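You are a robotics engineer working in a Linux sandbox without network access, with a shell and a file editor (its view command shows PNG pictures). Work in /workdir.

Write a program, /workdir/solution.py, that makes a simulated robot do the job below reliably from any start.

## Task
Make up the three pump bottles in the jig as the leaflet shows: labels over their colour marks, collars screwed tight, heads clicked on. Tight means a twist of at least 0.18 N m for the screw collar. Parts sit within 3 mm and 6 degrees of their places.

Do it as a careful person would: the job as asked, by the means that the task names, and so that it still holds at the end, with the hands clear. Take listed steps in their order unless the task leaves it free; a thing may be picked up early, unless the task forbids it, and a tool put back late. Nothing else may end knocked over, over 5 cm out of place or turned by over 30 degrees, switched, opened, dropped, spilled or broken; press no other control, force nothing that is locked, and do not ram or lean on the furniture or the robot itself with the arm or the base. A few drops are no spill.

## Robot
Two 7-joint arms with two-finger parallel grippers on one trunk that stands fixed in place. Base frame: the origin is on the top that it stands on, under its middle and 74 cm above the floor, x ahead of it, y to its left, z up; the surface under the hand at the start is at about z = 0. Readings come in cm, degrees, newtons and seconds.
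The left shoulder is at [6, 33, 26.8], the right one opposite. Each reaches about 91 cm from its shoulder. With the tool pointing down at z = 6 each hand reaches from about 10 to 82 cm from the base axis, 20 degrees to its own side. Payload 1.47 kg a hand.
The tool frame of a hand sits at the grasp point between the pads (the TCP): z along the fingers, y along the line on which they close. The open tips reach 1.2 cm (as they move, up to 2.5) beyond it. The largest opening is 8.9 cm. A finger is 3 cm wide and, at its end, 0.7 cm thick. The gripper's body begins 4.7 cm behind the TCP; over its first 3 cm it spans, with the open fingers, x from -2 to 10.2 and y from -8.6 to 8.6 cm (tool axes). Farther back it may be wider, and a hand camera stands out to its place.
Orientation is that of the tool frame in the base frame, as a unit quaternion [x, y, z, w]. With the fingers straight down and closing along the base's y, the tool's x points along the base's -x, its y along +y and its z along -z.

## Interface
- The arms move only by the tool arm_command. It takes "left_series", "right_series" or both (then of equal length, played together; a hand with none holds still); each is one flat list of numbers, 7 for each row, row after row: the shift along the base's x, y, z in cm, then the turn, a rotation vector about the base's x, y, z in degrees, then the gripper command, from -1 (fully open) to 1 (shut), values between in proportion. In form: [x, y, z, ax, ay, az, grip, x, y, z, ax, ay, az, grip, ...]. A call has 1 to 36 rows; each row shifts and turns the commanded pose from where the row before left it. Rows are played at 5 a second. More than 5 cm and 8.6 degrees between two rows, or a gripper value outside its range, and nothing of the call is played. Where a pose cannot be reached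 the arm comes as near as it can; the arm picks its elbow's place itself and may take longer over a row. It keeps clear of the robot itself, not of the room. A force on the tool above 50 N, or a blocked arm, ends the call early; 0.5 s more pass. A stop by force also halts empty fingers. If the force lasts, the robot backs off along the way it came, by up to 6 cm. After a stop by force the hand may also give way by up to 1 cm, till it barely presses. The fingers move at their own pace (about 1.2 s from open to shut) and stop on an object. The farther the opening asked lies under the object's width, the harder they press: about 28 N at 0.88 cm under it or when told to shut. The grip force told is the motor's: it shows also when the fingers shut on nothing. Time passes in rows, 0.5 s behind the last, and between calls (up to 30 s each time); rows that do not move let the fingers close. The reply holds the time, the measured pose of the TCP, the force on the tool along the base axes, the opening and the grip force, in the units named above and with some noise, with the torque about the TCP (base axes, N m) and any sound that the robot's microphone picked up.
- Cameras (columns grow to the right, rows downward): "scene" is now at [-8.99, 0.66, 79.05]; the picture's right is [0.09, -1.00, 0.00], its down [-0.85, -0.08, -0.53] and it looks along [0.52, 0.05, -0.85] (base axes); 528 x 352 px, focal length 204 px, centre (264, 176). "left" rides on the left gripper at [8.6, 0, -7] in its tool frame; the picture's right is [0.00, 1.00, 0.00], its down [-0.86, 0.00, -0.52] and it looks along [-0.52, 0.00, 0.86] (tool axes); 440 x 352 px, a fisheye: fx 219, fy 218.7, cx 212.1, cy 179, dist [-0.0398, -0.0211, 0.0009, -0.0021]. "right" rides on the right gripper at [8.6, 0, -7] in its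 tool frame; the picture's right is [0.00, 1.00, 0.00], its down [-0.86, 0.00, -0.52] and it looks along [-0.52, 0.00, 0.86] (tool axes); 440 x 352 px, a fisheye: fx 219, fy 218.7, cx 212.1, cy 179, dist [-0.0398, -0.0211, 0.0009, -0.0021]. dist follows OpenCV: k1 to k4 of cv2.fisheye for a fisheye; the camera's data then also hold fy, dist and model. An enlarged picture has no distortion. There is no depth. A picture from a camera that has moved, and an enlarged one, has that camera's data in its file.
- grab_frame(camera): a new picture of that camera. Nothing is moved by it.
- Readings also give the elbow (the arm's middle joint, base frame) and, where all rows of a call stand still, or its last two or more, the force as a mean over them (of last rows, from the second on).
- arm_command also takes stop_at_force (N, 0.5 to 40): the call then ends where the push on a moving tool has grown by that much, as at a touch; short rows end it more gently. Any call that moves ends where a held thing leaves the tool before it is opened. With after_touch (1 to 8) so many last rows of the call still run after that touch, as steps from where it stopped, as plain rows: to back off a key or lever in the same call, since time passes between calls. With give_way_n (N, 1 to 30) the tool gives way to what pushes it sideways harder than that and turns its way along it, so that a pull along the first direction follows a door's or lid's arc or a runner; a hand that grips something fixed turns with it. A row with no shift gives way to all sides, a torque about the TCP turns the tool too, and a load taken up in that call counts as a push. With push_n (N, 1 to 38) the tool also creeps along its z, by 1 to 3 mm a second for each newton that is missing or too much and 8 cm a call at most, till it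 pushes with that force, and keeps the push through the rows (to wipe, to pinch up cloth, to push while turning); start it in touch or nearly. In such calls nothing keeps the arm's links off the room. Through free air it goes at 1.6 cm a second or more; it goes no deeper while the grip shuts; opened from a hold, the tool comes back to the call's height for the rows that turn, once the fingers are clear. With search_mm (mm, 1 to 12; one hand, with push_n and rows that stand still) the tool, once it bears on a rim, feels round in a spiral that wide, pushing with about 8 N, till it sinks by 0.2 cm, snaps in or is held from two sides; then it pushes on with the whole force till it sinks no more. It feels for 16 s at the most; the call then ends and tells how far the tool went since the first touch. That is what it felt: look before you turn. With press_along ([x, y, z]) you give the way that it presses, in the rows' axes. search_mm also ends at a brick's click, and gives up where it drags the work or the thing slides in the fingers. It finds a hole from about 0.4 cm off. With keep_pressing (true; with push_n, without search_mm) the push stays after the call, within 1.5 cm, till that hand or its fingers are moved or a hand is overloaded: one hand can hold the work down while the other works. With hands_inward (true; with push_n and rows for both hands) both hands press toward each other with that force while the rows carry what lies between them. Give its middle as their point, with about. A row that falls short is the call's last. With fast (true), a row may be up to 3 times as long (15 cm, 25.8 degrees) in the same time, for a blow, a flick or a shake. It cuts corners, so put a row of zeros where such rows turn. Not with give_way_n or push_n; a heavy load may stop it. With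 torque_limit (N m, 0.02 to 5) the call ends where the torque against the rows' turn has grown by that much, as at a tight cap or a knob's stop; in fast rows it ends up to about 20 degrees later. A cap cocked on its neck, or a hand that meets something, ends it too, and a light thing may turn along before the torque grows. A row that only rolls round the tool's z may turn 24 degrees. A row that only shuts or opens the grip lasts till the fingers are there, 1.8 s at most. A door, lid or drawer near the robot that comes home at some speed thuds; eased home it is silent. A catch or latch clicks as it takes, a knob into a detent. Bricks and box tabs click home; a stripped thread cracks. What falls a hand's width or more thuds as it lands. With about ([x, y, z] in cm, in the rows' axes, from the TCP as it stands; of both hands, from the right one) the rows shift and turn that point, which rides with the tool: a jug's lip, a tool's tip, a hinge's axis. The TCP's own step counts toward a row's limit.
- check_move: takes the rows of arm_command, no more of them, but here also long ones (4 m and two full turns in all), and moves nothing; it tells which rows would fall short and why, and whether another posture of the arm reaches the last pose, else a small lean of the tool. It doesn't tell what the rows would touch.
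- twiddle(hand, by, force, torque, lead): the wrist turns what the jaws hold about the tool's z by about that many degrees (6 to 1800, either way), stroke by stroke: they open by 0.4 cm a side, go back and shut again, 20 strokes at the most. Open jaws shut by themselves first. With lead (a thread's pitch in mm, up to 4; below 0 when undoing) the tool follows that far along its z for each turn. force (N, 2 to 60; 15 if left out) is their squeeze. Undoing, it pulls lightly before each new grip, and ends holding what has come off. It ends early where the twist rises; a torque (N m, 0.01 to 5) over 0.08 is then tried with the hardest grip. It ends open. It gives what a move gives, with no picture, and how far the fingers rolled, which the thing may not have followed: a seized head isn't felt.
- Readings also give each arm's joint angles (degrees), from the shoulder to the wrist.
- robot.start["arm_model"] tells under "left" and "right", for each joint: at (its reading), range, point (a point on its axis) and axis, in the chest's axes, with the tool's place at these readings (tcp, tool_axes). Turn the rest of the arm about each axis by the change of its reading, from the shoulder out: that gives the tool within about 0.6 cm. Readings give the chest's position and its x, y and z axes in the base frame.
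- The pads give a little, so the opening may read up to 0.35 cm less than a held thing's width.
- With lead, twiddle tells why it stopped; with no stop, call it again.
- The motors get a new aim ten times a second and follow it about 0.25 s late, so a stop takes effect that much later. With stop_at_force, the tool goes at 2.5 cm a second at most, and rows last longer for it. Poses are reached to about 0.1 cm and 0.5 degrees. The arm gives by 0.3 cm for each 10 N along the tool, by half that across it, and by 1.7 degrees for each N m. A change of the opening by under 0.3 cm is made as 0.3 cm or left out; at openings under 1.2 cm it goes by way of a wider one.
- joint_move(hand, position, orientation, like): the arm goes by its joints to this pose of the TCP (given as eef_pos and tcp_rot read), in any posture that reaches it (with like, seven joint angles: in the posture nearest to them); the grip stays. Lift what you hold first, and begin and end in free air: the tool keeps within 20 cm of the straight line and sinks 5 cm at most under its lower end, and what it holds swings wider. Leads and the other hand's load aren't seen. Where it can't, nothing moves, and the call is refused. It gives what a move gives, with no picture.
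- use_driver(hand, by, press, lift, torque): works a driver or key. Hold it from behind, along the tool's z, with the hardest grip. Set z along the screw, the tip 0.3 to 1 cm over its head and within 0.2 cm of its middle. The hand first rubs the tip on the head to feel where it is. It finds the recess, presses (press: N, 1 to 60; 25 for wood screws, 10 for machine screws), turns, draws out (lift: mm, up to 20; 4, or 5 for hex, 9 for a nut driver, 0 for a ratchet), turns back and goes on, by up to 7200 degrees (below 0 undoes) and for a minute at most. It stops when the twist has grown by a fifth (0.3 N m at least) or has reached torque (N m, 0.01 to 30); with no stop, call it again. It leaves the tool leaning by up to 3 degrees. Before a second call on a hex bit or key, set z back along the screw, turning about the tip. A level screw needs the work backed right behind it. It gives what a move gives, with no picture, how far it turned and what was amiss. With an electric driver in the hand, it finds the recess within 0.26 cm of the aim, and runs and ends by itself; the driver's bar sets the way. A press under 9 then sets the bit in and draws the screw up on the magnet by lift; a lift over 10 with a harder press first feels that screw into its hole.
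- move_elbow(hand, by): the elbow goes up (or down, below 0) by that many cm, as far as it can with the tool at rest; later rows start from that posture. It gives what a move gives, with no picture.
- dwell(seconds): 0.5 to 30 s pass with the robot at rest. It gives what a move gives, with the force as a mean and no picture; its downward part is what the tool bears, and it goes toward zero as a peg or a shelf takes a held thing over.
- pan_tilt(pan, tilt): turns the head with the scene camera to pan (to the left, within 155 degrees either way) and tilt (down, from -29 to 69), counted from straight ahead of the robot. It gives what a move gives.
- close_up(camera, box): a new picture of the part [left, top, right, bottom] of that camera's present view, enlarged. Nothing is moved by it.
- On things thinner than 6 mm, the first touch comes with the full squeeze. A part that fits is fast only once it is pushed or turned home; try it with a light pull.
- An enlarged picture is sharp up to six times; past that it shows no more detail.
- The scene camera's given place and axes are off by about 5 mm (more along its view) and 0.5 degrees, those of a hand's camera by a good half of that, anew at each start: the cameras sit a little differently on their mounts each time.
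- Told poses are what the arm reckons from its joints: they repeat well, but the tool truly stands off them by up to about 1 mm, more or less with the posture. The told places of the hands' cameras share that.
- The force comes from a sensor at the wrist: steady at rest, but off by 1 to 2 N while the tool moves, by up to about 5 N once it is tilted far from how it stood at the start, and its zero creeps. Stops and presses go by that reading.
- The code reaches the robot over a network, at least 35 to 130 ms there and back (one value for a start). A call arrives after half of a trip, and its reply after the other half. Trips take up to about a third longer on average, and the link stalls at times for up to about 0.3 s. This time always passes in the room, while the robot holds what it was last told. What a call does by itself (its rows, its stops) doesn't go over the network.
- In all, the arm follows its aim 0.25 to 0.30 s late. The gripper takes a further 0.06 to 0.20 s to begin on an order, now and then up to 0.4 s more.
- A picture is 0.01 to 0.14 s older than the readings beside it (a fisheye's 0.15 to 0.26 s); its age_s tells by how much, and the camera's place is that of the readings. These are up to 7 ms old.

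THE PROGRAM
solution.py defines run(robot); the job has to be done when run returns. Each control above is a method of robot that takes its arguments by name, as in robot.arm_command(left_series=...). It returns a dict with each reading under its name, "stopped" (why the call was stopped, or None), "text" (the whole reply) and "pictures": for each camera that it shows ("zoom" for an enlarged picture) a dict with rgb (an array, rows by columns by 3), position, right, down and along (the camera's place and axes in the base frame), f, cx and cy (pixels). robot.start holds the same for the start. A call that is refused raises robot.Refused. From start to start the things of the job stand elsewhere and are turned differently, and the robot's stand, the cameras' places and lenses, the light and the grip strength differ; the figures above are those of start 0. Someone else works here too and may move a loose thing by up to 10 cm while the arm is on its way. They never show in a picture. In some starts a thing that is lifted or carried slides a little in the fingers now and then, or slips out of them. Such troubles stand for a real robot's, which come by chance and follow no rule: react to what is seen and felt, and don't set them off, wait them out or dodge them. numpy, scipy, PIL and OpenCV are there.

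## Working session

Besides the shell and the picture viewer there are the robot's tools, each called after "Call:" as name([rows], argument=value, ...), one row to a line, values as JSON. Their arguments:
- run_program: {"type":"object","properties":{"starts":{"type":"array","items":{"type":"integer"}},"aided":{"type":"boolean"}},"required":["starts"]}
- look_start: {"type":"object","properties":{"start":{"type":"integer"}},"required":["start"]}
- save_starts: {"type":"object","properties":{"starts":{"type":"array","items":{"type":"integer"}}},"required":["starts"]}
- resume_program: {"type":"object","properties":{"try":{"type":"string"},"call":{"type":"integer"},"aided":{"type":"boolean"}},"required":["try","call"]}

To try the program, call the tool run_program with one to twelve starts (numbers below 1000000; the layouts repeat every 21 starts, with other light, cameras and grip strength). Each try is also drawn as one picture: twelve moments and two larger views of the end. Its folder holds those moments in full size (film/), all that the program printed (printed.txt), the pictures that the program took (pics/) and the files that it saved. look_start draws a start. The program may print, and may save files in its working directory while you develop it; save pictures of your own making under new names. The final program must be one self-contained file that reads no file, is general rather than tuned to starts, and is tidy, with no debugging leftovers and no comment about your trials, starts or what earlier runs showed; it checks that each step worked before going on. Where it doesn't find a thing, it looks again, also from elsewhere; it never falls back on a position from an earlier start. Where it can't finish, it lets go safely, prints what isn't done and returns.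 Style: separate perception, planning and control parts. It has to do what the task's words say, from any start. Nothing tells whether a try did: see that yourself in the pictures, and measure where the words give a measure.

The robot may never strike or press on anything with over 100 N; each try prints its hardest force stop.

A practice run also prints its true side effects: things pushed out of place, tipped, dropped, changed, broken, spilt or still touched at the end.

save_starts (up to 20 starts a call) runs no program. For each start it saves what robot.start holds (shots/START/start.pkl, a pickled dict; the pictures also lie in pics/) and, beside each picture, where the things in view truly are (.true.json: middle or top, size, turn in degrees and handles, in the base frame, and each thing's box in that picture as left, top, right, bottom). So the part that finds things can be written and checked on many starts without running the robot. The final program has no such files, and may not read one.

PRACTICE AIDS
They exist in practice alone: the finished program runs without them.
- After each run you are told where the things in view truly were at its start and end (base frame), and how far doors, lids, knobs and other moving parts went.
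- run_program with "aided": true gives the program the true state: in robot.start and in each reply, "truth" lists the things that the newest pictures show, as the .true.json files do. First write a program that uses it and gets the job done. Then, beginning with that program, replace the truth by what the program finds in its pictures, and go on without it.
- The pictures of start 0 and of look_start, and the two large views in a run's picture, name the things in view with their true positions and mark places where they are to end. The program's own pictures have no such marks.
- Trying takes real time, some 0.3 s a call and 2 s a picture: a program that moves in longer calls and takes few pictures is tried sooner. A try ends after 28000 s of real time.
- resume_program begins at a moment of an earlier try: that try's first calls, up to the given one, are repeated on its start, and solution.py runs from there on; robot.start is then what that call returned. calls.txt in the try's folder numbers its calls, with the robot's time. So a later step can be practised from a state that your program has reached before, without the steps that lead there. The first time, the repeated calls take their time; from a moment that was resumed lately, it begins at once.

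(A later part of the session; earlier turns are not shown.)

```bash
cd /workdir && cat src/a_geom.py src/b_world.py
```

```text
import collections
import contextlib
import functools
import itertools
import math

import cv2
import numpy as np
from scipy.sparse.csgraph import dijkstra
from scipy.spatial.distance import cdist
from scipy.spatial.transform import Rotation

UP = np.array([0.0, 0.0, 1.0])


def unit(v):
    v = np.asarray(v, float)
    return v / np.maximum(np.linalg.norm(v, axis=-1, keepdims=True), 1e-12)


def turn(axis, degrees):
    return Rotation.from_rotvec(unit(axis) * math.radians(degrees)).as_matrix()


def rot_log(R):
    return Rotation.from_matrix(R).as_rotvec()


def rot_exp(v):
    return Rotation.from_rotvec(v).as_matrix()


def pose(R=None, p=(0, 0, 0)):
    T = np.eye(4)
    if R is not None:
        T[:3, :3] = R
    T[:3, 3] = p
    return T


def inverse(T):
    return pose(T[:3, :3].T, -T[:3, :3].T @ T[:3, 3])


def apply(T, points):
    return np.asarray(points, float) @ T[:3, :3].T + T[:3, 3]


def carried(poses, spheres):
    """Spheres (x, y, z, radius) of one frame, with that frame at each of the poses."""
    centres = spheres[:, :3] @ np.swapaxes(poses[..., :3, :3], -1, -2) + poses[..., None, :3, 3]
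    return np.concatenate([centres, np.broadcast_to(spheres[:, 3:], (*centres.shape[:-1], 1))], axis=-1)


def shifted(T, by):
    return pose(T[:3, :3], T[:3, 3] + by)


def between(A, B, s):
    """The pose a fraction s along the straight way from A to B."""
    spin = rot_log(B[:3, :3] @ A[:3, :3].T)
    return pose(rot_exp(spin * s) @ A[:3, :3], A[:3, 3] + (B[:3, 3] - A[:3, 3]) * s)


def gap(A, B):
    """Distance (cm) and angle (degrees) between two poses."""
    return (float(np.linalg.norm(A[:3, 3] - B[:3, 3])),
            math.degrees(np.linalg.norm(rot_log(A[:3, :3] @ B[:3, :3].T))))


def angle(a, b):
    return math.degrees(math.acos(float(np.clip(unit(a) @ unit(b), -1, 1))))


def align(a, b):
    """The least rotation that takes the direction a to b."""
    return turn(np.cross(a, b), angle(a, b))


def axes(z, x):
    """A rotation with the given z axis and its x axis as near to x as can be."""
    z = unit(z)
    y = unit(np.cross(z, x))
    return np.column_stack([np.cross(y, z), y, z])


def level(degrees):
    return np.array([math.cos(math.radians(degrees)), math.sin(math.radians(degrees)), 0.0])


def bearing(v):
    return math.degrees(math.atan2(v[1], v[0]))


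def wrap(degrees, period=360.0):
    return (degrees + period / 2) % period - period / 2


# ---------------------------------------------------------------------------------------------
# What the things of the job are like. Lengths are in cm.
# ---------------------------------------------------------------------------------------------

class Piece:
    """A convex body of level rings (z, radius[, straight half length in x, and in y])."""

    def __init__(self, *rings, at=(0.0, 0.0)):
        rings = np.array([(*r, 0, 0)[:4] for r in rings], float)
        around = (np.arange(32) + 0.5) * np.pi / 16
        circle = np.column_stack([np.cos(around), np.sin(around)])
        outline = at + rings[:, 1, None, None] * circle + rings[:, None, 2:] * np.sign(circle)
        heights = np.broadcast_to(rings[:, 0, None, None], (len(rings), 32, 1))
        self.points = np.unique(np.concatenate([outline, heights], axis=2).reshape(-1, 3), axis=0)
        widest = rings[np.argmax(rings[:, 1:] @ (2, 1, 1))]
        self.corner = widest[1]
        self.half = np.append(widest[2:] + widest[1], np.ptp(rings[:, 0]) / 2)
        self.centre = np.append(at, rings[:, 0].min() + self.half[2])

    def spheres(self):
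        """Spheres that roughly cover the piece."""
        longest = np.argmax(self.half)
        radius = np.linalg.norm(np.delete(self.half, longest)) * 0.9
        along = np.eye(3)[longest] * max(self.half[longest] - radius / 2, 0)
        return beads(self.centre - along, self.centre + along, radius, 1.2)


def block(xs, ys, zs):
    half = (np.ptp(xs) / 2, np.ptp(ys) / 2)
    return Piece((zs[0], 0, *half), (zs[1], 0, *half), at=(np.mean(xs), np.mean(ys)))


def beads(a, b, radius, spacing=0.8):
    """Spheres (x, y, z, radius) in a row from a to b."""
    count = math.ceil(math.dist(a, b) / (radius * spacing)) + 1
    return np.column_stack([np.linspace(a, b, count), np.full(count, radius)])


class Thing:
    """Pieces at a pose in the base frame."""

    def __init__(self, name, pieces, T):
        self.name, self.pieces, self.T = name, pieces, T

    def points(self, T=None):
        return apply(self.T if T is None else T, np.vstack([p.points for p in self.pieces]))


BOARD_TOP, JIG_TOP, POCKET_FLOOR, RACK_TOP = 0.9, 5.3, 2.3, 10.3
POCKET_HALF = 2.3
POCKET_PLACES = (8.5, 0.0, -8.5)
RACK_HOLES = ((7.0, 21.0), (7.0, 27.0), (7.0, 33.0))
RACK_SHELVES = ((7.0, 24.0), (7.0, 30.0))
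COLOURS = ("pink", "green", "blue")

# The work place in the bench frame, whose origin lies on the table under the middle of the jig.
BOARD_SPAN = ((-17.0, 13.0), (-37.0, 37.0))
JIG_SPAN = ((-4.5, 4.5), (-13.5, 13.5))
RACK_SPAN = ((5.0, 9.0), (18.0, 36.0))
TABLE_SPANS = (((-44.5, 35.5), (-44.0, 60.5)), ((-44.5, -9.5), (-61.5, -44.0)))
FIXTURES = {
    "table": [block(*span, (-9, 0)) for span in TABLE_SPANS],
    "board": [block(*BOARD_SPAN, (-1, BOARD_TOP))],
    "pegs": [Piece((0, 0.25), (1.7, 0.25), at=(-10.0, y)) for y in (-20.2, -26.7, -33.2)],
    "jig": [block(*JIG_SPAN, (BOARD_TOP, JIG_TOP))],
    "rack": [block(*RACK_SPAN, (BOARD_TOP, RACK_TOP))],
    "walls": [block((-9, 60), (-90, -45.5), (-80, 200)), block((-120, 0), (-90, -62), (-80, 200)),
              block((37, 60), (-90, 150), (-80, 200)), block((12, 40), (-50, 150), (61, 90)),
              block((23, 40), (-50, 150), (49, 62))],
}
LEAFLET_FOOT, LEAFLET_LEAN, LEAFLET_HALF, LEAFLET_LENGTH = 15.5, 27.0, 21.0, 29.7
LEAFLET = [block((0, 14), (-LEAFLET_HALF - 1, LEAFLET_HALF + 1), (0, LEAFLET_LENGTH))]
PART_CEILING = 12.0


class Grip:
    """Two sides of a part that lie `width` apart over some heights, at these turns about the z axis of `frame`."""

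    def __init__(self, width, heights, rolls=range(0, 360, 15), cost=0.0, frame=np.eye(4)):
        self.width, self.heights, self.rolls, self.cost, self.frame = width, heights, rolls, cost, frame


class Shape:
    """What a camera sees of a thing: the outline of some pieces, and the edges of flat faces and holes.

    Each of the `rims` is a ring, the way it faces along z, and whether it is brighter inside.
    """

    def __init__(self, pieces, rims):
        self.outlined, self.rims = pieces, rims
        self.points = np.vstack([p.points for p in pieces])
        self.bottom, self.top = self.points[:, 2].min(), self.points[:, 2].max()
        self.middle = np.array([0.0, 0.0, (self.bottom + self.top) / 2])
        self.size = np.linalg.norm(self.points - self.middle, axis=1).max()


class Kind(Shape):
    """A kind of part. Its frame has z up as it is mounted and x toward its label or spout.

    `showing` are the pieces that stay in sight when it is mounted. `rests` are the ways in which it
    lies on level ground and `leans` some in which it lies on an edge, each with the turn about the
    vertical after which it looks the same. Its shape repeats after a turn by `symmetry` about its
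    axis (0 for a round part). `seat` is the height of its frame when it is mounted, and it perches
    `perch` above that till it is made fast. Above the perch, it can safely be let go below `caught`,
    clears what it goes onto at `entry`, and is lined up with that at `hover`. `pushes` are the
    rising forces with which it is lowered onto the perch. `flanks` are some heights and radii along
    the straight sides of a long part.
    """

    def __init__(self, name, pieces, rims, rests, symmetry, grips, seat, caught, entry, hover,
                 perch=0.0, pushes=(3, 8), leans=(), showing=None, flanks=()):
        super().__init__(pieces, rims)
        self.name, self.pieces, self.sunk = name, pieces, Shape(showing or pieces, rims)
        self.rests, self.leans, self.symmetry, self.grips = rests, list(leans), symmetry, grips
        self.seat, self.perch, self.caught, self.entry, self.hover = seat, perch, caught, entry, hover
        self.pushes, self.width, self.flanks, self.long = pushes, grips[0].width, np.array(flanks), bool(flanks)
        self.spheres = np.vstack([piece.spheres() for piece in pieces])

    def levelled(self, R):
        """The resting orientation nearest to R."""
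        ups = []
        for rest, _ in self.rests:
            spin = bearing(R[2]) - bearing(rest[2])
            ups.append(turn(UP, round(spin / self.symmetry) * self.symmetry if self.symmetry else spin) @ rest[2])
        return align(R @ max(ups, key=lambda up: up @ R[2]), UP) @ R

    def laid(self, R, place):
        """The pose in which it is turned by R and has its middle over a place on the ground."""
        T = pose(R, place - R @ self.middle)
        return shifted(T, (place[2] - apply(T, self.points)[:, 2].min()) * UP)


def tipped(degrees, roll=0):
    return turn((1, 0, 0), degrees) @ turn(UP, roll)


def bottle_pieces(foot):
    rings = (*foot, (8.3, 1.45), (8.85, 1.25), (9.15, 0.75))
    return [Piece(*[(z, 0.75, half, half) for z, half in rings]), Piece((9.15, 1.22), (10.5, 1.22), (10.75, 1.15))]


INSERT_TOP = [Piece((0, 1.15), (0.2, 1.15)), Piece((0.2, 0.68), (2.3, 0.68), (2.4, 0.55)),
              Piece((2.4, 0.35), (3.5, 0.35), (3.6, 0.27))]
BOTTLE = Kind("bottle", bottle_pieces([(0, 1.3), (0.15, 1.45)]), showing=bottle_pieces([(2.9, 1.45)]),
              rims=[(Piece((10.75, 0.85)), 1, -1)],
              rests=[(tipped(0), 90), (tipped(90), 360), (tipped(90, 45), 360)], symmetry=90,
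              grips=[Grip(4.4, (0.5, 8.3), range(0, 360, 90)), Grip(5.6, (0.5, 8.3), range(45, 360, 90), cost=4.0)],
              flanks=[(z, 2.45) for z in np.linspace(0.5, 8, 8)] + [(9.6, 1.22), (10.4, 1.22)],
              seat=POCKET_FLOOR, caught=1.5, entry=3.0, hover=6.0)
INSERT = Kind("insert", INSERT_TOP + [Piece((-3.3, 0.2), (-2.5, 0.75), (0, 0.75)), Piece((-8.8, 0.2), (-3.3, 0.2))],
              showing=INSERT_TOP, rims=[(Piece((3.6, 0.27)), 1, 1)], rests=[(tipped(84), 360)], symmetry=0,
              grips=[Grip(1.36, (0.2, 2.3)), Grip(0.7, (2.4, 3.5), cost=2.0), Grip(1.5, (-2.5, 0), cost=0.5),
                     Grip(0.4, (-8.8, -3.3), cost=3.0)],
              flanks=[(z, radius) for radius, heights in ((0.2, (-8.3, -7.2, -6.1, -5, -3.9)), (0.75, (-2.2, -1.4, -0.6)),
                                                          (0.68, (0.6, 1.3, 2)), (0.35, (2.7, 3.3))) for z in heights],
              seat=13.1, caught=2.0, entry=8.8, hover=11.0)
COLLAR = Kind("collar", [Piece((0, 1.55), (0.05, 1.6), (1.75, 1.6), (1.8, 1.55))],
              rims=[(Piece((1.8, 0.73)), 1, -1), (Piece((0, 1.35)), -1, -1)],
              rests=[(tipped(0), 0), (tipped(180), 0), (tipped(90), 360)], leans=[(tipped(25), 360), (tipped(155), 360)],
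              symmetry=0, grips=[Grip(3.12, (0.05, 1.75))], seat=11.8, perch=0.7, caught=0.4, entry=4.2, hover=7.0)
HEAD = Kind("head",
            [Piece((1.25, 1.18), (1.5, 1.29), (2.25, 1.29), (2.5, 1.17)), Piece((0, 0.77), (0.07, 0.84), (1.25, 0.84)),
             Piece(*[(z, 0.02, 1.13, half) for z, half in ((1.7, 0.23), (1.85, 0.38), (2.2, 0.38), (2.35, 0.23))],
                   at=(2.15, 0))],
            rims=[], rests=[(tipped(0), 360), (tipped(180), 360), (tipped(90, -16), 360), (tipped(-90, 16), 360)],
            symmetry=360, grips=[Grip(2.6, (1.4, 2.3), (0, 15, 165, 180, 195, 345)), Grip(1.66, (0.05, 1.2), cost=0.3),
                                 Grip(2.5, (-0.8, 0.8), (0, 180), 2.0, pose(tipped(90), (0, 0, 1.25)))],
            seat=15.5, perch=0.45, caught=0.38, entry=0.75, hover=4.5, pushes=(3, 8, 14, 20))
STACK = (BOTTLE, INSERT, COLLAR, HEAD)


class Part(Thing):
    """A part of the kit. It is `propped` while it sits in a hole or on another part, `lodged` while it lies anyhow.

    `pocket` is where it has been mounted, `fast` whether the work on it is done there, and
    `checked` whether it has been seen to sit right.
    """

    def __init__(self, kind, T, colour=None, propped=False, pocket=None):
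        super().__init__(f"{colour} {kind.name}" if colour else kind.name, kind.pieces, T)
        self.kind, self.colour, self.propped = kind, colour, propped
        self.pocket, self.fast, self.checked, self.lodged = pocket, False, False, False

    @property
    def tilt(self):
        return angle(self.T[:3, 2], UP)

    @property
    def shape(self):
        return self.kind.sunk if self.propped else self.kind

    @property
    def middle(self):
        return apply(self.T, self.shape.middle)


class World:
    """What is known of the bench and the parts on it. `doubt` is how far off the bench may be."""

    UNSEEN = [block((-22, 35), (-60, 60), (0, PART_CEILING))]

    def __init__(self, bench, leaflet):
        self.bench, self.leaflet, self.doubt = bench, leaflet, 2.0
        self.parts, self.marks = [], None
        self.surveyed, self.last_seen = False, None

    def fixtures(self):
        things = [Thing(name, pieces, self.bench) for name, pieces in FIXTURES.items()]
        return things + [Thing("post", pieces, T) for pieces, T in POST] + [Thing("leaflet", LEAFLET, self.leaflet)]

    def unseen(self):
        """The room in which a loose part may stand unnoticed."""
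        return Thing("unseen", self.UNSEEN, self.bench)

    def obstacles(self):
        return self.fixtures() + self.parts + ([] if self.surveyed else [self.unseen()])

    def loose(self, kind):
        return [part for part in self.parts if part.kind is kind and part.pocket is None]

    def mounted(self, kind, pocket):
        return next((part for part in self.parts if part.kind is kind and part.pocket == pocket), None)

    def under(self, kind, pocket):
        """The part onto which one of this kind goes; None for a bottle or where it is not there yet."""
        return None if kind is BOTTLE else self.mounted(STACK[STACK.index(kind) - 1], pocket)

    def covered(self, part):
        """Whether the next part has been mounted on a mounted one."""
        return any(other.pocket == part.pocket and self.under(other.kind, other.pocket) is part for other in self.parts)

    def vacant(self, kind):
        """The pockets that are ready for a part of this kind."""
        return [pocket for pocket in range(len(POCKET_PLACES))
                if not self.mounted(kind, pocket) and (kind is BOTTLE or self.under(kind, pocket))]

    def suits(self, part, pocket):
        return part.colour in (None, self.marks[pocket])

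    def missing(self):
        """Stand-ins for the parts whose places are not known."""
        names = collections.Counter(part.name for part in self.parts)
        kit = [Part(kind, pose(), colour if kind is BOTTLE else None) for kind in STACK for colour in COLOURS]
        return [part for k, part in enumerate(kit) if sum(p.name == part.name for p in kit[:k + 1]) > names[part.name]]

    def unsettle(self, place):
        """Notes that the parts round a place may have moved: the loose ones have to be found anew."""
        near = [part for part in self.parts if math.dist(part.middle[:2], place[:2]) < 14]
        for part in near:
            part.checked = False
        self.parts = [part for part in self.parts if part not in near or part.pocket is not None]
        self.surveyed, self.last_seen = False, place

    def seat(self, kind, pocket):
        """The pose of a mounted part, with its label or spout to the front."""
        T = self.bench @ pose(turn(UP, 180), (0, POCKET_PLACES[pocket], kind.seat))
        if self.under(kind, pocket):
            T[:2, 3] = self.under(kind, pocket).middle[:2]
        return T

    def line_up(self, part):
        """Sets a part that sits right, and those under it, upright on one axis."""
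        axis = part.middle[:2]
        for other in self.parts:
            if other.pocket == part.pocket and STACK.index(other.kind) <= STACK.index(part.kind):
                other.T = pose(align(other.T[:3, 2], UP) @ other.T[:3, :3], (*axis, other.T[2, 3]))

    def grounded(self, points):
        """The points of the table, board, jig or rack that lie under points of the base frame."""
        local = apply(inverse(self.bench), points)
        local[..., 2] = np.select([within(local, span) for span in (JIG_SPAN, RACK_SPAN, BOARD_SPAN)],
                                  [JIG_TOP, RACK_TOP, BOARD_TOP], 0.0)
        return apply(self.bench, local)

    def on_table(self, points, margin=0.0):
        local = apply(inverse(self.bench), points)
        return np.any([within(local, span, margin) for span in TABLE_SPANS], axis=0)


def within(points, span, margin=0.0):
    return np.all([(points[..., i] > low + margin) & (points[..., i] < high - margin)
                   for i, (low, high) in enumerate(span)], axis=0)


# ---------------------------------------------------------------------------------------------
# What the robot is like.
# ---------------------------------------------------------------------------------------------

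WIDEST = 8.9
POST = [([Piece((0, 5.0), (1.5, 5.0)), block((-3, 3), (-3, 3), (0, 12))], pose()),
        ([block((-3, 3), (-3, 3), (0, 70))], pose(turn((0, 1, 0), -12), (0, 0, 8)))]

# Capsules round the left arm with all joints at zero, from its foot: link, two ends, radius.
LINKS = [(0, (0, 0, 2), (0, 0, 14), 6.0), (1, (0, 0, 16), (0, 0, 27), 5.4),
         (2, (0, -7.5, 26.8), (0, -7.5, 42), 5.0), (2, (0, -7.5, 42), (0, 0, 42), 5.0),
         (3, (0, 0, 44), (1, -1, 53), 4.8), (3, (5.25, -2, 56.1), (5.25, 6.5, 56.1), 5.0),
         (4, (5.25, 6.5, 56.1), (-2.5, 6.5, 65.5), 4.9), (4, (-2.5, 6.5, 65.5), (-2.5, 0, 65.5), 4.7),
         (4, (-2.5, 0, 65.5), (-2.5, 0, 76), 4.4), (5, (-2.5, 1, 77), (-2.5, 7, 84), 3.8),
         (5, (-2.5, 7, 84), (-2.5, 6.5, 90.4), 4.0), (6, (-2.5, 4, 90.4), (-2.5, 0, 90.4), 4.2),
         (6, (-2.5, 0, 90.4), (-10.6, 0, 89.9), 4.3), (6, (-10.1, 0, 90.4), (-10.1, 0, 99), 4.1)]
LENS = np.array([8.6, 0.0, -7.0])
CAMERA_MOUNT = pose(axes((-0.517, 0, 0.856), (0, 1, 0)), LENS)


def finger_reach(width):
    """How far the finger tips reach beyond the tool's centre point at an opening."""
    return math.sqrt(5.5 ** 2 - (width / 2 - 0.9) ** 2) - 2.99


def hand_spheres(width):
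    """Spheres round the gripper and its camera, in the tool frame."""
    y, tip = width / 2, finger_reach(width)
    finger = [beads((-1.15, y + 0.4, z), (1.15, y + 0.4, z), 0.4, 2) for z in tip - 0.4 - 0.85 * np.arange(5)]
    finger += [np.array([(x, y + 0.35, tip - 0.15, 0.15) for x in (-1.35, 1.35)]),
               beads((0, y + 0.7, tip - 1.8), (0, y + 0.9, tip - 4.2), 0.7, 1.5)]
    for x in (-0.5, 0.5):
        finger += [beads((x, y + 1.2, tip - 5.2), (x, y + 3.0, tip - 7.8), 1.15, 1.4),
                   beads((x, y + 0.6, tip - 5.3), (x, 2.0, -6.0), 0.9, 2.0)]
    finger += [beads((0, y + 3.0, tip - 7.8), (0, 4.5, -9.0), 1.2, 1.4)]
    finger = np.vstack(finger)
    body = [beads((0, -3.2, z), (0, 3.2, z), r) for z, r in ((-6.7, 2.1), (-8.5, 2.9))]
    body += [beads((x, -3.9, -5.8), (x, 3.9, -5.8), 1.1, 1.5) for x in (-1.1, 1.1)]
    body += [beads((0, -1.8, z), (0, 1.8, z), 3.8) for z in (-11.0, -14.0)]
    body += [np.array([(0, 0, -17.5, 4.2), (0, 5.3, -18, 1.6), (-4.2, 0, -10, 2.5), (9.2, 0, -8.3, 2.1)]),
             beads((4, 0, -12.3), (8, 0, -9.3), 1.0, 1.5)]
    return np.vstack([finger, finger * (1, -1, 1, 1)] + body)
```

```bash
cd /workdir && cat src/c_view.py src/d_colour.py src/e_fit.py
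```

```text
# ---------------------------------------------------------------------------------------------
# Perception: pictures, and the poses of the things in them.
# ---------------------------------------------------------------------------------------------

class Camera:
    """What has been learnt of a camera: the error of its told pose and its colour cast."""

    def __init__(self, name):
        self.name = name
        self.correction = np.eye(4)
        self.white = None


class View:
    """A picture, with the spheres that the robot filled when it was taken."""

    def __init__(self, camera, picture, told, robot_spheres):
        self.camera, self.told, self.robot_spheres = camera, told, robot_spheres
        self.rgb = np.asarray(picture["rgb"], np.uint8)
        self.size = np.array(self.rgb.shape[1::-1])
        self.focal = np.array([picture["f"], picture.get("fy", picture["f"])])
        self.centre = np.array([picture["cx"], picture["cy"]]) - 0.5
        self.distortion = picture["dist"] if picture.get("model") == "fisheye" else None
        self.maps = {}

    @property
    def T(self):
        return self.told @ self.camera.correction

    @property
    def eye(self):
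        return self.T[:3, 3]

    def local(self, points, T=None):
        T = self.T if T is None else T
        return (np.asarray(points, float) - T[:3, 3]) @ T[:3, :3]

    def pixels(self, local):
        if self.distortion is None:
            return self.centre + self.focal * local[..., :2] / np.maximum(local[..., 2:], 1e-2)
        radius = np.linalg.norm(local[..., :2], axis=-1, keepdims=True) + 1e-9
        slant = np.arctan2(radius, local[..., 2:])
        bent = slant * np.polyval([*self.distortion[::-1], 1], np.minimum(slant, 1.3) ** 2)
        return self.centre + self.focal * local[..., :2] * bent / radius

    def project(self, points):
        return self.pixels(self.local(points))

    def scale(self, point):
        """Pixels to a cm at a point."""
        local = self.local(point)
        return self.focal[0] / max(local[2] if self.distortion is None else np.linalg.norm(local), 1.0)

    def sample(self, image, pixels):
        rows = np.asarray(pixels, np.float32).reshape(len(pixels), -1, 2)
        values = cv2.remap(image, rows, None, cv2.INTER_LINEAR, borderMode=cv2.BORDER_REPLICATE)
        return values.reshape(np.shape(pixels)[:-1] + image.shape[2:])

    def inside(self, pixels):
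        """Which pixels lie in the picture and, for a fisheye, in its lit circle."""
        good = np.all((pixels > 1) & (pixels < self.size - 2), axis=-1)
        if self.distortion is not None:
            good &= np.linalg.norm((pixels - self.centre) / self.focal, axis=-1) < 0.93
        return good

    def paint(self, mask, points):
        """Fills the picture of a convex body."""
        local = self.local(points)
        local = local[local[:, 2] > 0.1 * np.linalg.norm(local, axis=1)]
        if len(local) >= 3:
            rim = local[cv2.convexHull((local[:, :2] / local[:, 2:]).astype(np.float32), returnPoints=False)[:, 0]]
            rim = np.linspace(rim, np.roll(rim, -1, axis=0), 6, endpoint=False, axis=1).reshape(-1, 3)
            cv2.fillPoly(mask, [np.rint(self.pixels(rim) * 8).astype(np.int32)], 1, shift=3)

    def robot_mask(self):
        if "robot" not in self.maps:
            mask = np.zeros(self.rgb.shape[:2], np.uint8)
            around = np.arange(12) * np.pi / 6
            for *centre, radius in self.robot_spheres:
                out = np.array(centre) - self.eye
                if out @ self.T[:3, 2] > 0 and np.linalg.norm(out) > radius + 1:
                    R = axes(out, self.T[:3, 0] + 0.01)
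                    self.paint(mask, centre + 1.1 * radius * (np.outer(np.cos(around), R[:, 0])
                                                             + np.outer(np.sin(around), R[:, 1])))
            self.maps["robot"] = cv2.dilate(mask, np.ones((5, 5), np.uint8))
        return self.maps["robot"]

    def cover(self, things=()):
        """A mask of the pixels that the robot or one of the things takes up."""
        mask = self.robot_mask().copy()
        for thing in things:
            for piece in thing.pieces:
                self.paint(mask, apply(thing.T, piece.points))
        return mask

    def read(self, image, points, cover):
        """The image's values at points of the room, and which of the points are in plain view."""
        local = self.local(points)
        pixels = self.pixels(local)
        seen = self.inside(pixels) & (local[..., 2] > 1) & (self.sample(cover, pixels) == 0)
        return self.sample(image, pixels), seen


def grid(xs, ys, z, step):
    """Points of a level grid, with x along the first axis."""
    X, Y = np.meshgrid(np.arange(xs[0], xs[1] + 1e-6, step), np.arange(ys[0], ys[1] + 1e-6, step), indexing="ij")
    return np.stack([X, Y, np.full_like(X, z)], axis=-1)


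def find_bench(view):
    """The rough bench frame, from the blue board with the pale jig on it, and how well they match."""
    rgb = view.rgb.astype(np.float32) + 4
    blue, cover, step = np.log(rgb[..., 2] / rgb[..., 0]), view.cover(), 0.5
    near = grid((-22, 18), (-42, 42), 0, step)
    on_jig = within(near, JIG_SPAN)
    by_jig = within(near, ((-6, 9), (-16, 16)))
    board = np.where(within(near, BOARD_SPAN), 1.0 * ~by_jig, -1.0)
    jig = np.where(on_jig, -1.0, 1.0 * within(near, ((-4.5, 7.5), (-17, 17))))
    best = (-1.0, None)
    for yaw in range(-12, 13, 2):
        frame = pose(turn(UP, yaw))
        places = apply(frame, grid((-5, 80), (-80, 70), 0, step))
        score = 0
        for template, height in ((board, BOARD_TOP), (jig, JIG_TOP)):
            values, seen = view.read(blue, places + height * UP, cover)
            low, high = np.percentile(values[seen], (30, 93))
            signed = np.clip((values - (low + high) / 2) / (high - low) * 4, -1, 1) * seen
            score = score + cv2.matchTemplate(signed.astype(np.float32), template.astype(np.float32), cv2.TM_CCORR)
        score /= np.abs(board).sum() + np.abs(jig).sum()
        i, j = np.unravel_index(np.argmax(score), score.shape)
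        if score[i, j] > best[0]:
            best = (score[i, j], shifted(frame, places[i, j] - apply(frame, near[0, 0])))
    return best[1], best[0]


def find_leaflet(view, bench):
    """The pose of the leaning leaflet: the band of white paper and black print behind the board."""
    rgb = view.rgb.astype(np.float32) + 4
    grey = np.log(rgb.mean(axis=2))
    print_ = np.minimum(cv2.morphologyEx(grey, cv2.MORPH_BLACKHAT, np.ones((5, 5), np.uint8)), 0.3)
    plane = bench @ pose(turn((0, 1, 0), LEAFLET_LEAN), (LEAFLET_FOOT, 0, 0))
    sheet = grid((4, LEAFLET_LENGTH - 2), (-45, 45), 0, 0.5)[..., ::-1]
    cover = view.cover([Thing("rack", FIXTURES["rack"], shifted(bench, 3 * UP))])
    score = 0
    for image in (grey + print_, print_, np.log(rgb[..., 2] / rgb[..., 0])):
        values, seen = view.read(image, apply(plane, sheet), cover)
        score = score + ((values - values[seen].mean()) / values[seen].std() * seen).sum(axis=0)
    offset = sheet[0, np.argmax(np.convolve(score, np.ones(int(4 * LEAFLET_HALF) + 1), "same")), 1]
    return plane @ pose(None, (0, offset, 0))


def cached(make):
    """Lets a view remember the image that `make` derives from it."""
    def lookup(view):
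        if make not in view.maps:
            view.maps[make] = np.ascontiguousarray(make(view), np.float32)
        return view.maps[make]
    return lookup


@cached
def smoothed(view):
    return cv2.GaussianBlur(view.rgb.astype(np.float32), (0, 0), 0.7 if view.distortion is not None else 1.0)


@cached
def brightness(view):
    return 2 * np.log(smoothed(view).mean(axis=2) + 6)


def balance(camera, views, bench):
    """Takes the lit parts of the jig's top as the camera's white."""
    spots = np.concatenate([grid((x, x), (-13, 13), JIG_TOP, 0.5) for x in (-3.4, 3.4)])
    colours = np.concatenate([values[seen] for values, seen in
                              (view.read(smoothed(view), apply(bench, spots), view.cover()) for view in views)])
    light = colours.sum(axis=1)
    camera.white = np.median(colours[light >= np.median(light)], axis=0)


def ramp(values, low, high):
    return np.clip((values - low) / (high - low), 0, 1)


@cached
def tones(view):
    """Log ratios of red and of blue to green, and log lightness, all against white."""
    rgb = (smoothed(view) + 3) / (view.camera.white + 3)
    return [np.log(rgb[..., 0] / rgb[..., 1]), np.log(rgb[..., 2] / rgb[..., 1]), np.log(rgb.mean(axis=2))]


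@cached
def pinkness(view):
    red, blue, _ = tones(view)
    return ramp(red + 0.5 * blue, 0.18, 0.5)


@cached
def greenness(view):
    red, blue, _ = tones(view)
    return ramp(-red - blue, 0.25, 0.65) * ramp(-red, 0.05, 0.25)


@cached
def blueness(view):
    red, blue, _ = tones(view)
    return ramp(blue - red, 0.4, 0.75) * ramp(blue, 0.1, 0.25)


@cached
def yellowness(view):
    red, blue, _ = tones(view)
    return ramp(-red - blue, 0.1, 0.28) * ramp(red, -0.05, 0.05)


@cached
def blackness(view):
    """Black plastic is dark, or a plain grey where a lamp glints on it."""
    red, blue, light = tones(view)
    red, blue = (cv2.GaussianBlur(tone, (0, 0), 1.0) for tone in (red, blue))
    plain = ramp(np.hypot(red + 0.03, 0.5 * (blue - 0.08)), 0.09, 0.04)
    unsaturated = ramp(np.hypot(red + 0.03, blue - 0.08), 0.4, 0.25)
    return np.minimum(0.8 * ramp(-light, 0.8, 1.6) + 0.45 * plain, 1) * unsaturated


@cached
def whiteness(view):
    """White plastic is light, less tinted than what lies round it, and in a wide view a narrow bright streak."""
    red, blue, light = tones(view)
    tint = np.hypot(red, blue - 0.01)
    window = min(int(view.focal[0] / 16), 75) * 2 + 1
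    around = np.clip(cv2.medianBlur(np.uint8(np.minimum(tint * 500, 255)), window) / 500, 0.1, 0.2)
    white = ramp(tint / around, 0.8, 0.2) * ramp(light, -1.4, -0.8) * (0.75 + 0.25 * ramp(light, -0.6, 0.3))
    if view.distortion is None:
        return white
    streaks = cv2.morphologyEx(np.log(smoothed(view)[..., 2] + 6), cv2.MORPH_TOPHAT, np.ones((19, 19), np.uint8))
    return white * ramp(streaks, 0.06, 0.22)


@cached
def paleness(view):
    """White plastic also where it lies in the tinted shade of other things."""
    red, blue, light = tones(view)
    return ramp(np.hypot(red, blue - 0.01), 0.24, 0.12) * ramp(light, -1.6, -1.0)


@cached
def pale_contrast(view):
    """Images of which one steps down from white plastic to anything else, be it white too."""
    light = tones(view)[2]
    return np.dstack([whiteness(view), *(paleness(view) * ramp(sign * light, *span) * 3
                                         for sign, span in ((1, (-1.5, 0.5)), (-1, (-0.5, 1.5))))])


@cached
def edge_field(view):
    """A vector for each pixel on an edge: up to 1 long, and at twice the angle of the edge's normal."""
    logs = np.log(smoothed(view) + 6)
    right, down = (cv2.Sobel(logs, cv2.CV_32F, *way, scale=1 / 8) for way in ((1, 0), (0, 1)))
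    field = ((right + 1j * down) ** 2).mean(axis=2)
    power = np.abs(field)
    field *= ramp(power / (cv2.dilate(power, np.ones((3, 3), np.uint8)) + 1e-9), 0.5, 0.9) / (power + 0.015 ** 2)
    return np.dstack([field.real, field.imag])


@cached
def oddness(view):
    """How much a spot differs from its surroundings, which neither a plain edge nor a broad glare does."""
    ratio = np.log((smoothed(view) + 6) / (cv2.medianBlur(view.rgb, 23) + 6.0))
    light = ratio.mean(axis=2, keepdims=True)
    return ramp(np.linalg.norm(ratio - 0.85 * light, axis=2), 0.035, 0.1)


EVIDENCE = {"pink bottle": pinkness, "green bottle": greenness, "blue bottle": blueness,
            "collar": yellowness, "head": blackness, "insert": whiteness}


def outline_evidence(part):
    """What makes the image that steps down across a part's outline."""
    return pale_contrast if part.kind is INSERT and part.lodged else EVIDENCE[part.name]


class Edges:
    """Points of a model that ought to lie on edges in one view, and the edges found near them."""

    def __init__(self, view, model, T, evidence, cover, reach):
        self.view = view
        self.scale = view.scale(apply(T, model.middle))
        spacing = max(model.size / 14, 1.5 / self.scale)
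        groups = [(self._trace(model.outlined, T, spacing), evidence(view), 1)] if model.outlined else []
        for rim, facing, polarity in model.rims:
            if facing * T[:3, 2] @ unit(view.eye - apply(T, rim.centre)) > 0.3:
                groups.append((self._trace([rim], T, spacing), brightness(view), polarity))
        found = [self._search(*trace, image, sign, cover, max(reach * self.scale, 2.5)) for trace, image, sign in groups]
        empty = (np.zeros((0, 3)), np.zeros((0, 2)), np.zeros((0, 2)), np.zeros(0), np.zeros(0))
        self.points, self.normals, self.targets, self.strength, self.support = map(np.concatenate, zip(empty, *found))

    def _trace(self, pieces, T, spacing):
        """Evenly spaced points on the joint silhouette of some pieces, their pixels and outward normals."""
        view, hulls, traces = self.view, [], []
        depth = max(view.local(apply(T, pieces[0].centre))[2], 1.0)
        for piece in pieces:
            flat = self._flat(T, piece.points)
            order = cv2.convexHull(flat.astype(np.float32), returnPoints=False)[:, 0]
            order = np.append(order, order[0])
            run = np.append(0, np.cumsum(np.linalg.norm(np.diff(flat[order], axis=0), axis=1)))
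            at = np.linspace(0, run[-1], max(8, int(run[-1] * depth / spacing)), endpoint=False)
            edge = np.minimum(np.searchsorted(run, at, "right"), len(run) - 1) - 1
            a, b = piece.points[order[edge]], piece.points[order[edge + 1]]
            share = (at - run[edge]) / np.maximum(run[edge + 1] - run[edge], 1e-12)
            traces.append((a + share[:, None] * (b - a), unit(b - a)))
            hulls.append(flat[order])
        points, ways = [], []
        for k, (P, way) in enumerate(traces):
            flat, keep = self._flat(T, P), np.ones(len(P), bool)
            for hull in hulls[:k] + hulls[k + 1:]:
                outward = unit(np.diff(hull, axis=0))[:, ::-1] * (1, -1)
                keep &= (flat @ outward.T - (hull[:-1] * outward).sum(axis=1)).max(axis=1) > 0.06 / depth
            points.append(P[keep])
            ways.append(way[keep])
        points, ways = np.vstack(points), np.vstack(ways)
        pixels = view.project(apply(T, points))
        return points, pixels, unit(view.project(apply(T, points + 0.02 * ways)) - pixels)[:, ::-1] * (1, -1)

    def _flat(self, T, points):
        local = self.view.local(apply(T, points))
        return local[:, :2] / np.maximum(local[:, 2:], 0.5)

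    def _search(self, points, pixels, normals, image, polarity, cover, reach):
        """Along each normal, where the image steps down the most."""
        view, count, window = self.view, 10, 4
        offsets = np.arange(-count - window, count + window + 1) * reach / count
        lines = pixels[:, None] + offsets[:, None] * normals[:, None]
        if len(points):
            open_ = view.inside(lines) & (view.sample(cover, lines) == 0)
            keep = open_[:, count - 2:-count + 2].all(axis=1)
            points, pixels, normals, lines, open_ = points[keep], pixels[keep], normals[keep], lines[keep], open_[keep]
        if not len(points):
            return points, normals, pixels, np.zeros(0), np.zeros(0)
        kernel = np.sign(np.arange(-window, window + 1.0))[None] / window

        def steps(values):
            return -cv2.filter2D(values, -1, kernel)[:, window:-window]

        step = np.clip(np.atleast_3d(polarity * steps(view.sample(image, lines))).max(axis=2), 0, 1) * open_[:, window:-window]
        change = np.linalg.norm(steps(view.sample(smoothed(view), lines)), axis=2)
        merit = np.sqrt(step) * change / (change.max(axis=1, keepdims=True) + 4)
        best = np.argmax((merit * (1 - 0.35 * np.linspace(-1, 1, 2 * count + 1) ** 2))[:, 1:-1], axis=1) + 1
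        rows = np.arange(len(best))
        before, here, after = (merit[rows, best + k] for k in (-1, 0, 1))
        shift = np.clip((after - before) / np.maximum(4 * here - 2 * (before + after), 1e-6), -1, 1)
        targets = pixels + ((best + shift - count) * reach / count)[:, None] * normals
        return points, normals, targets, np.minimum(here * 1.5, 1), np.minimum(merit[:, count] * 1.5, 1)

    def misses(self, T, eye=None):
        """How far, in cm, each point lies outside its edge."""
        pixels = self.view.pixels(self.view.local(apply(T, self.points), eye))
        return ((pixels - self.targets) * self.normals).sum(axis=1) / self.scale


class Fit:
    """The pose of a model that best matches the edges in some views.

    `spread` says how far the pose may leave the guess: cm along and degrees about the axes of
    `frame`, turning about `pivot`. The mounting errors of `cameras` are found along with it.
    `score`, up to 1, tells how much more of the outline lies on an edge than would by luck.
    """

    MOUNT_SPREAD = (0.3, 0.3, 0.4, 0.4, 0.4, 0.4)

    def __init__(self, model, guess, views, evidence, spread, reaches, covers=None, frame=np.eye(3), pivot=None, cameras=()):
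        self.guess, self.frame, self.cameras = guess, frame, list(cameras)
        self.pivot = apply(guess, model.middle) if pivot is None else pivot
        covers = covers or [view.robot_mask() for view in views]
        self.spread = np.concatenate([spread] + [self.MOUNT_SPREAD] * len(cameras)).astype(float)
        self.spread.reshape(-1, 6)[:, 3:] *= np.pi / 180
        x = np.zeros(len(self.spread))
        for k, camera in enumerate(self.cameras, 1):
            x[6 * k:6 * k + 6] = *camera.correction[:3, 3], *rot_log(camera.correction[:3, :3])
        for reach in reaches:
            self.edges = [Edges(view, model, self._pose(x), evidence, cover, reach) for view, cover in zip(views, covers)]
            self.edges = [e for e in self.edges if len(e.points) >= 6]
            if self.edges:
                x = self._improve(x, reach)
            for k, camera in enumerate(self.cameras, 1):
                camera.correction = self._mount(x, k)
        self.T = self._pose(x)
        luck = 0.25 if evidence is pale_contrast else 0.0
        self.scores = {e.view: (np.mean(e.strength / (1 + (e.misses(self.T) / self._noise(e, 0.06)) ** 2)) - luck) / (1 - luck)
                       for e in self.edges}
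        self.count = sum(len(e.points) for e in self.edges)
        weights = [len(e.points) * e.scale for e in self.edges]
        self.score = float(np.average(list(self.scores.values()), weights=weights)) if self.edges else 0.0

    def _pose(self, x):
        R = rot_exp(self.frame @ x[3:6])
        return pose(R, self.pivot + self.frame @ x[:3] - R @ self.pivot) @ self.guess

    @staticmethod
    def _mount(x, k):
        return pose(rot_exp(x[6 * k + 3:6 * k + 6]), x[6 * k:6 * k + 3])

    @staticmethod
    def _noise(edges, floor):
        return math.hypot(floor, 0.9 / edges.scale)

    def _misses(self, x):
        T = self._pose(x)
        mounts = {camera: self._mount(x, k) for k, camera in enumerate(self.cameras, 1)}
        return np.concatenate([e.misses(T, e.view.told @ mounts.get(e.view.camera, e.view.camera.correction))
                               for e in self.edges])

    def _improve(self, x, reach):
        misses = self._misses(x)
        J = np.column_stack([(self._misses(x + 1e-4 * d) - misses) / 1e-4 for d in np.eye(len(x))])
        noise = np.concatenate([np.full(len(e.points), self._noise(e, 0.03)) for e in self.edges])
        trust = np.concatenate([e.strength ** 2 * 24 / max(len(e.points), 24) for e in self.edges]) / noise ** 2
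        step = np.zeros(len(x))
        for width in (1.0, 0.5, 0.25, 0.25):
            weights = trust / (1 + ((misses + J @ step) / np.maximum(noise, width * reach)) ** 2) ** 2
            step = -np.linalg.solve(J.T @ (weights[:, None] * J) + np.diag(self.spread ** -2),
                                    J.T @ (weights * misses) + x / self.spread ** 2)
        return x + step


class JigTop:
    """The model of the jig's top face, in the bench frame."""

    middle = np.array([0.0, 0.0, JIG_TOP])
    size = 5.0
    outlined = []
    rims = [(Piece((JIG_TOP, 0, 4.5, 13.5)), 1, 1)] + [
        (Piece((JIG_TOP, 0, POCKET_HALF, POCKET_HALF), at=(0.0, y)), 1, -1) for y in POCKET_PLACES]


def centre_jig(view, bench):
    """The bench frame moved to where a view shows the jig's bright top with its three pockets."""
    step, near = 0.2, grid((-6, 6), (-15, 15), JIG_TOP, 0.2)
    pockets = np.any([within(near - (0, y, 0), [(-POCKET_HALF, POCKET_HALF)] * 2) for y in POCKET_PLACES], axis=0)
    template = np.where(pockets, -1.0, np.where(within(near, JIG_SPAN), 1.0, -0.5))
    places, best = grid((-10, 10), (-19, 19), JIG_TOP, step), (-1.0, bench)
    for yaw in range(-4, 5):
        frame = bench @ pose(turn(UP, yaw))
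        values, seen = view.read(brightness(view), apply(frame, places), view.cover())
        values[~seen] = np.median(values)
        score = cv2.matchTemplate(values, template.astype(np.float32), cv2.TM_CCOEFF_NORMED)
        i, j = np.unravel_index(np.argmax(score), score.shape)
        if score[i, j] > best[0]:
            best = (score[i, j], frame @ pose(None, places[i, j] - near[0, 0]))
    return best[1]
```

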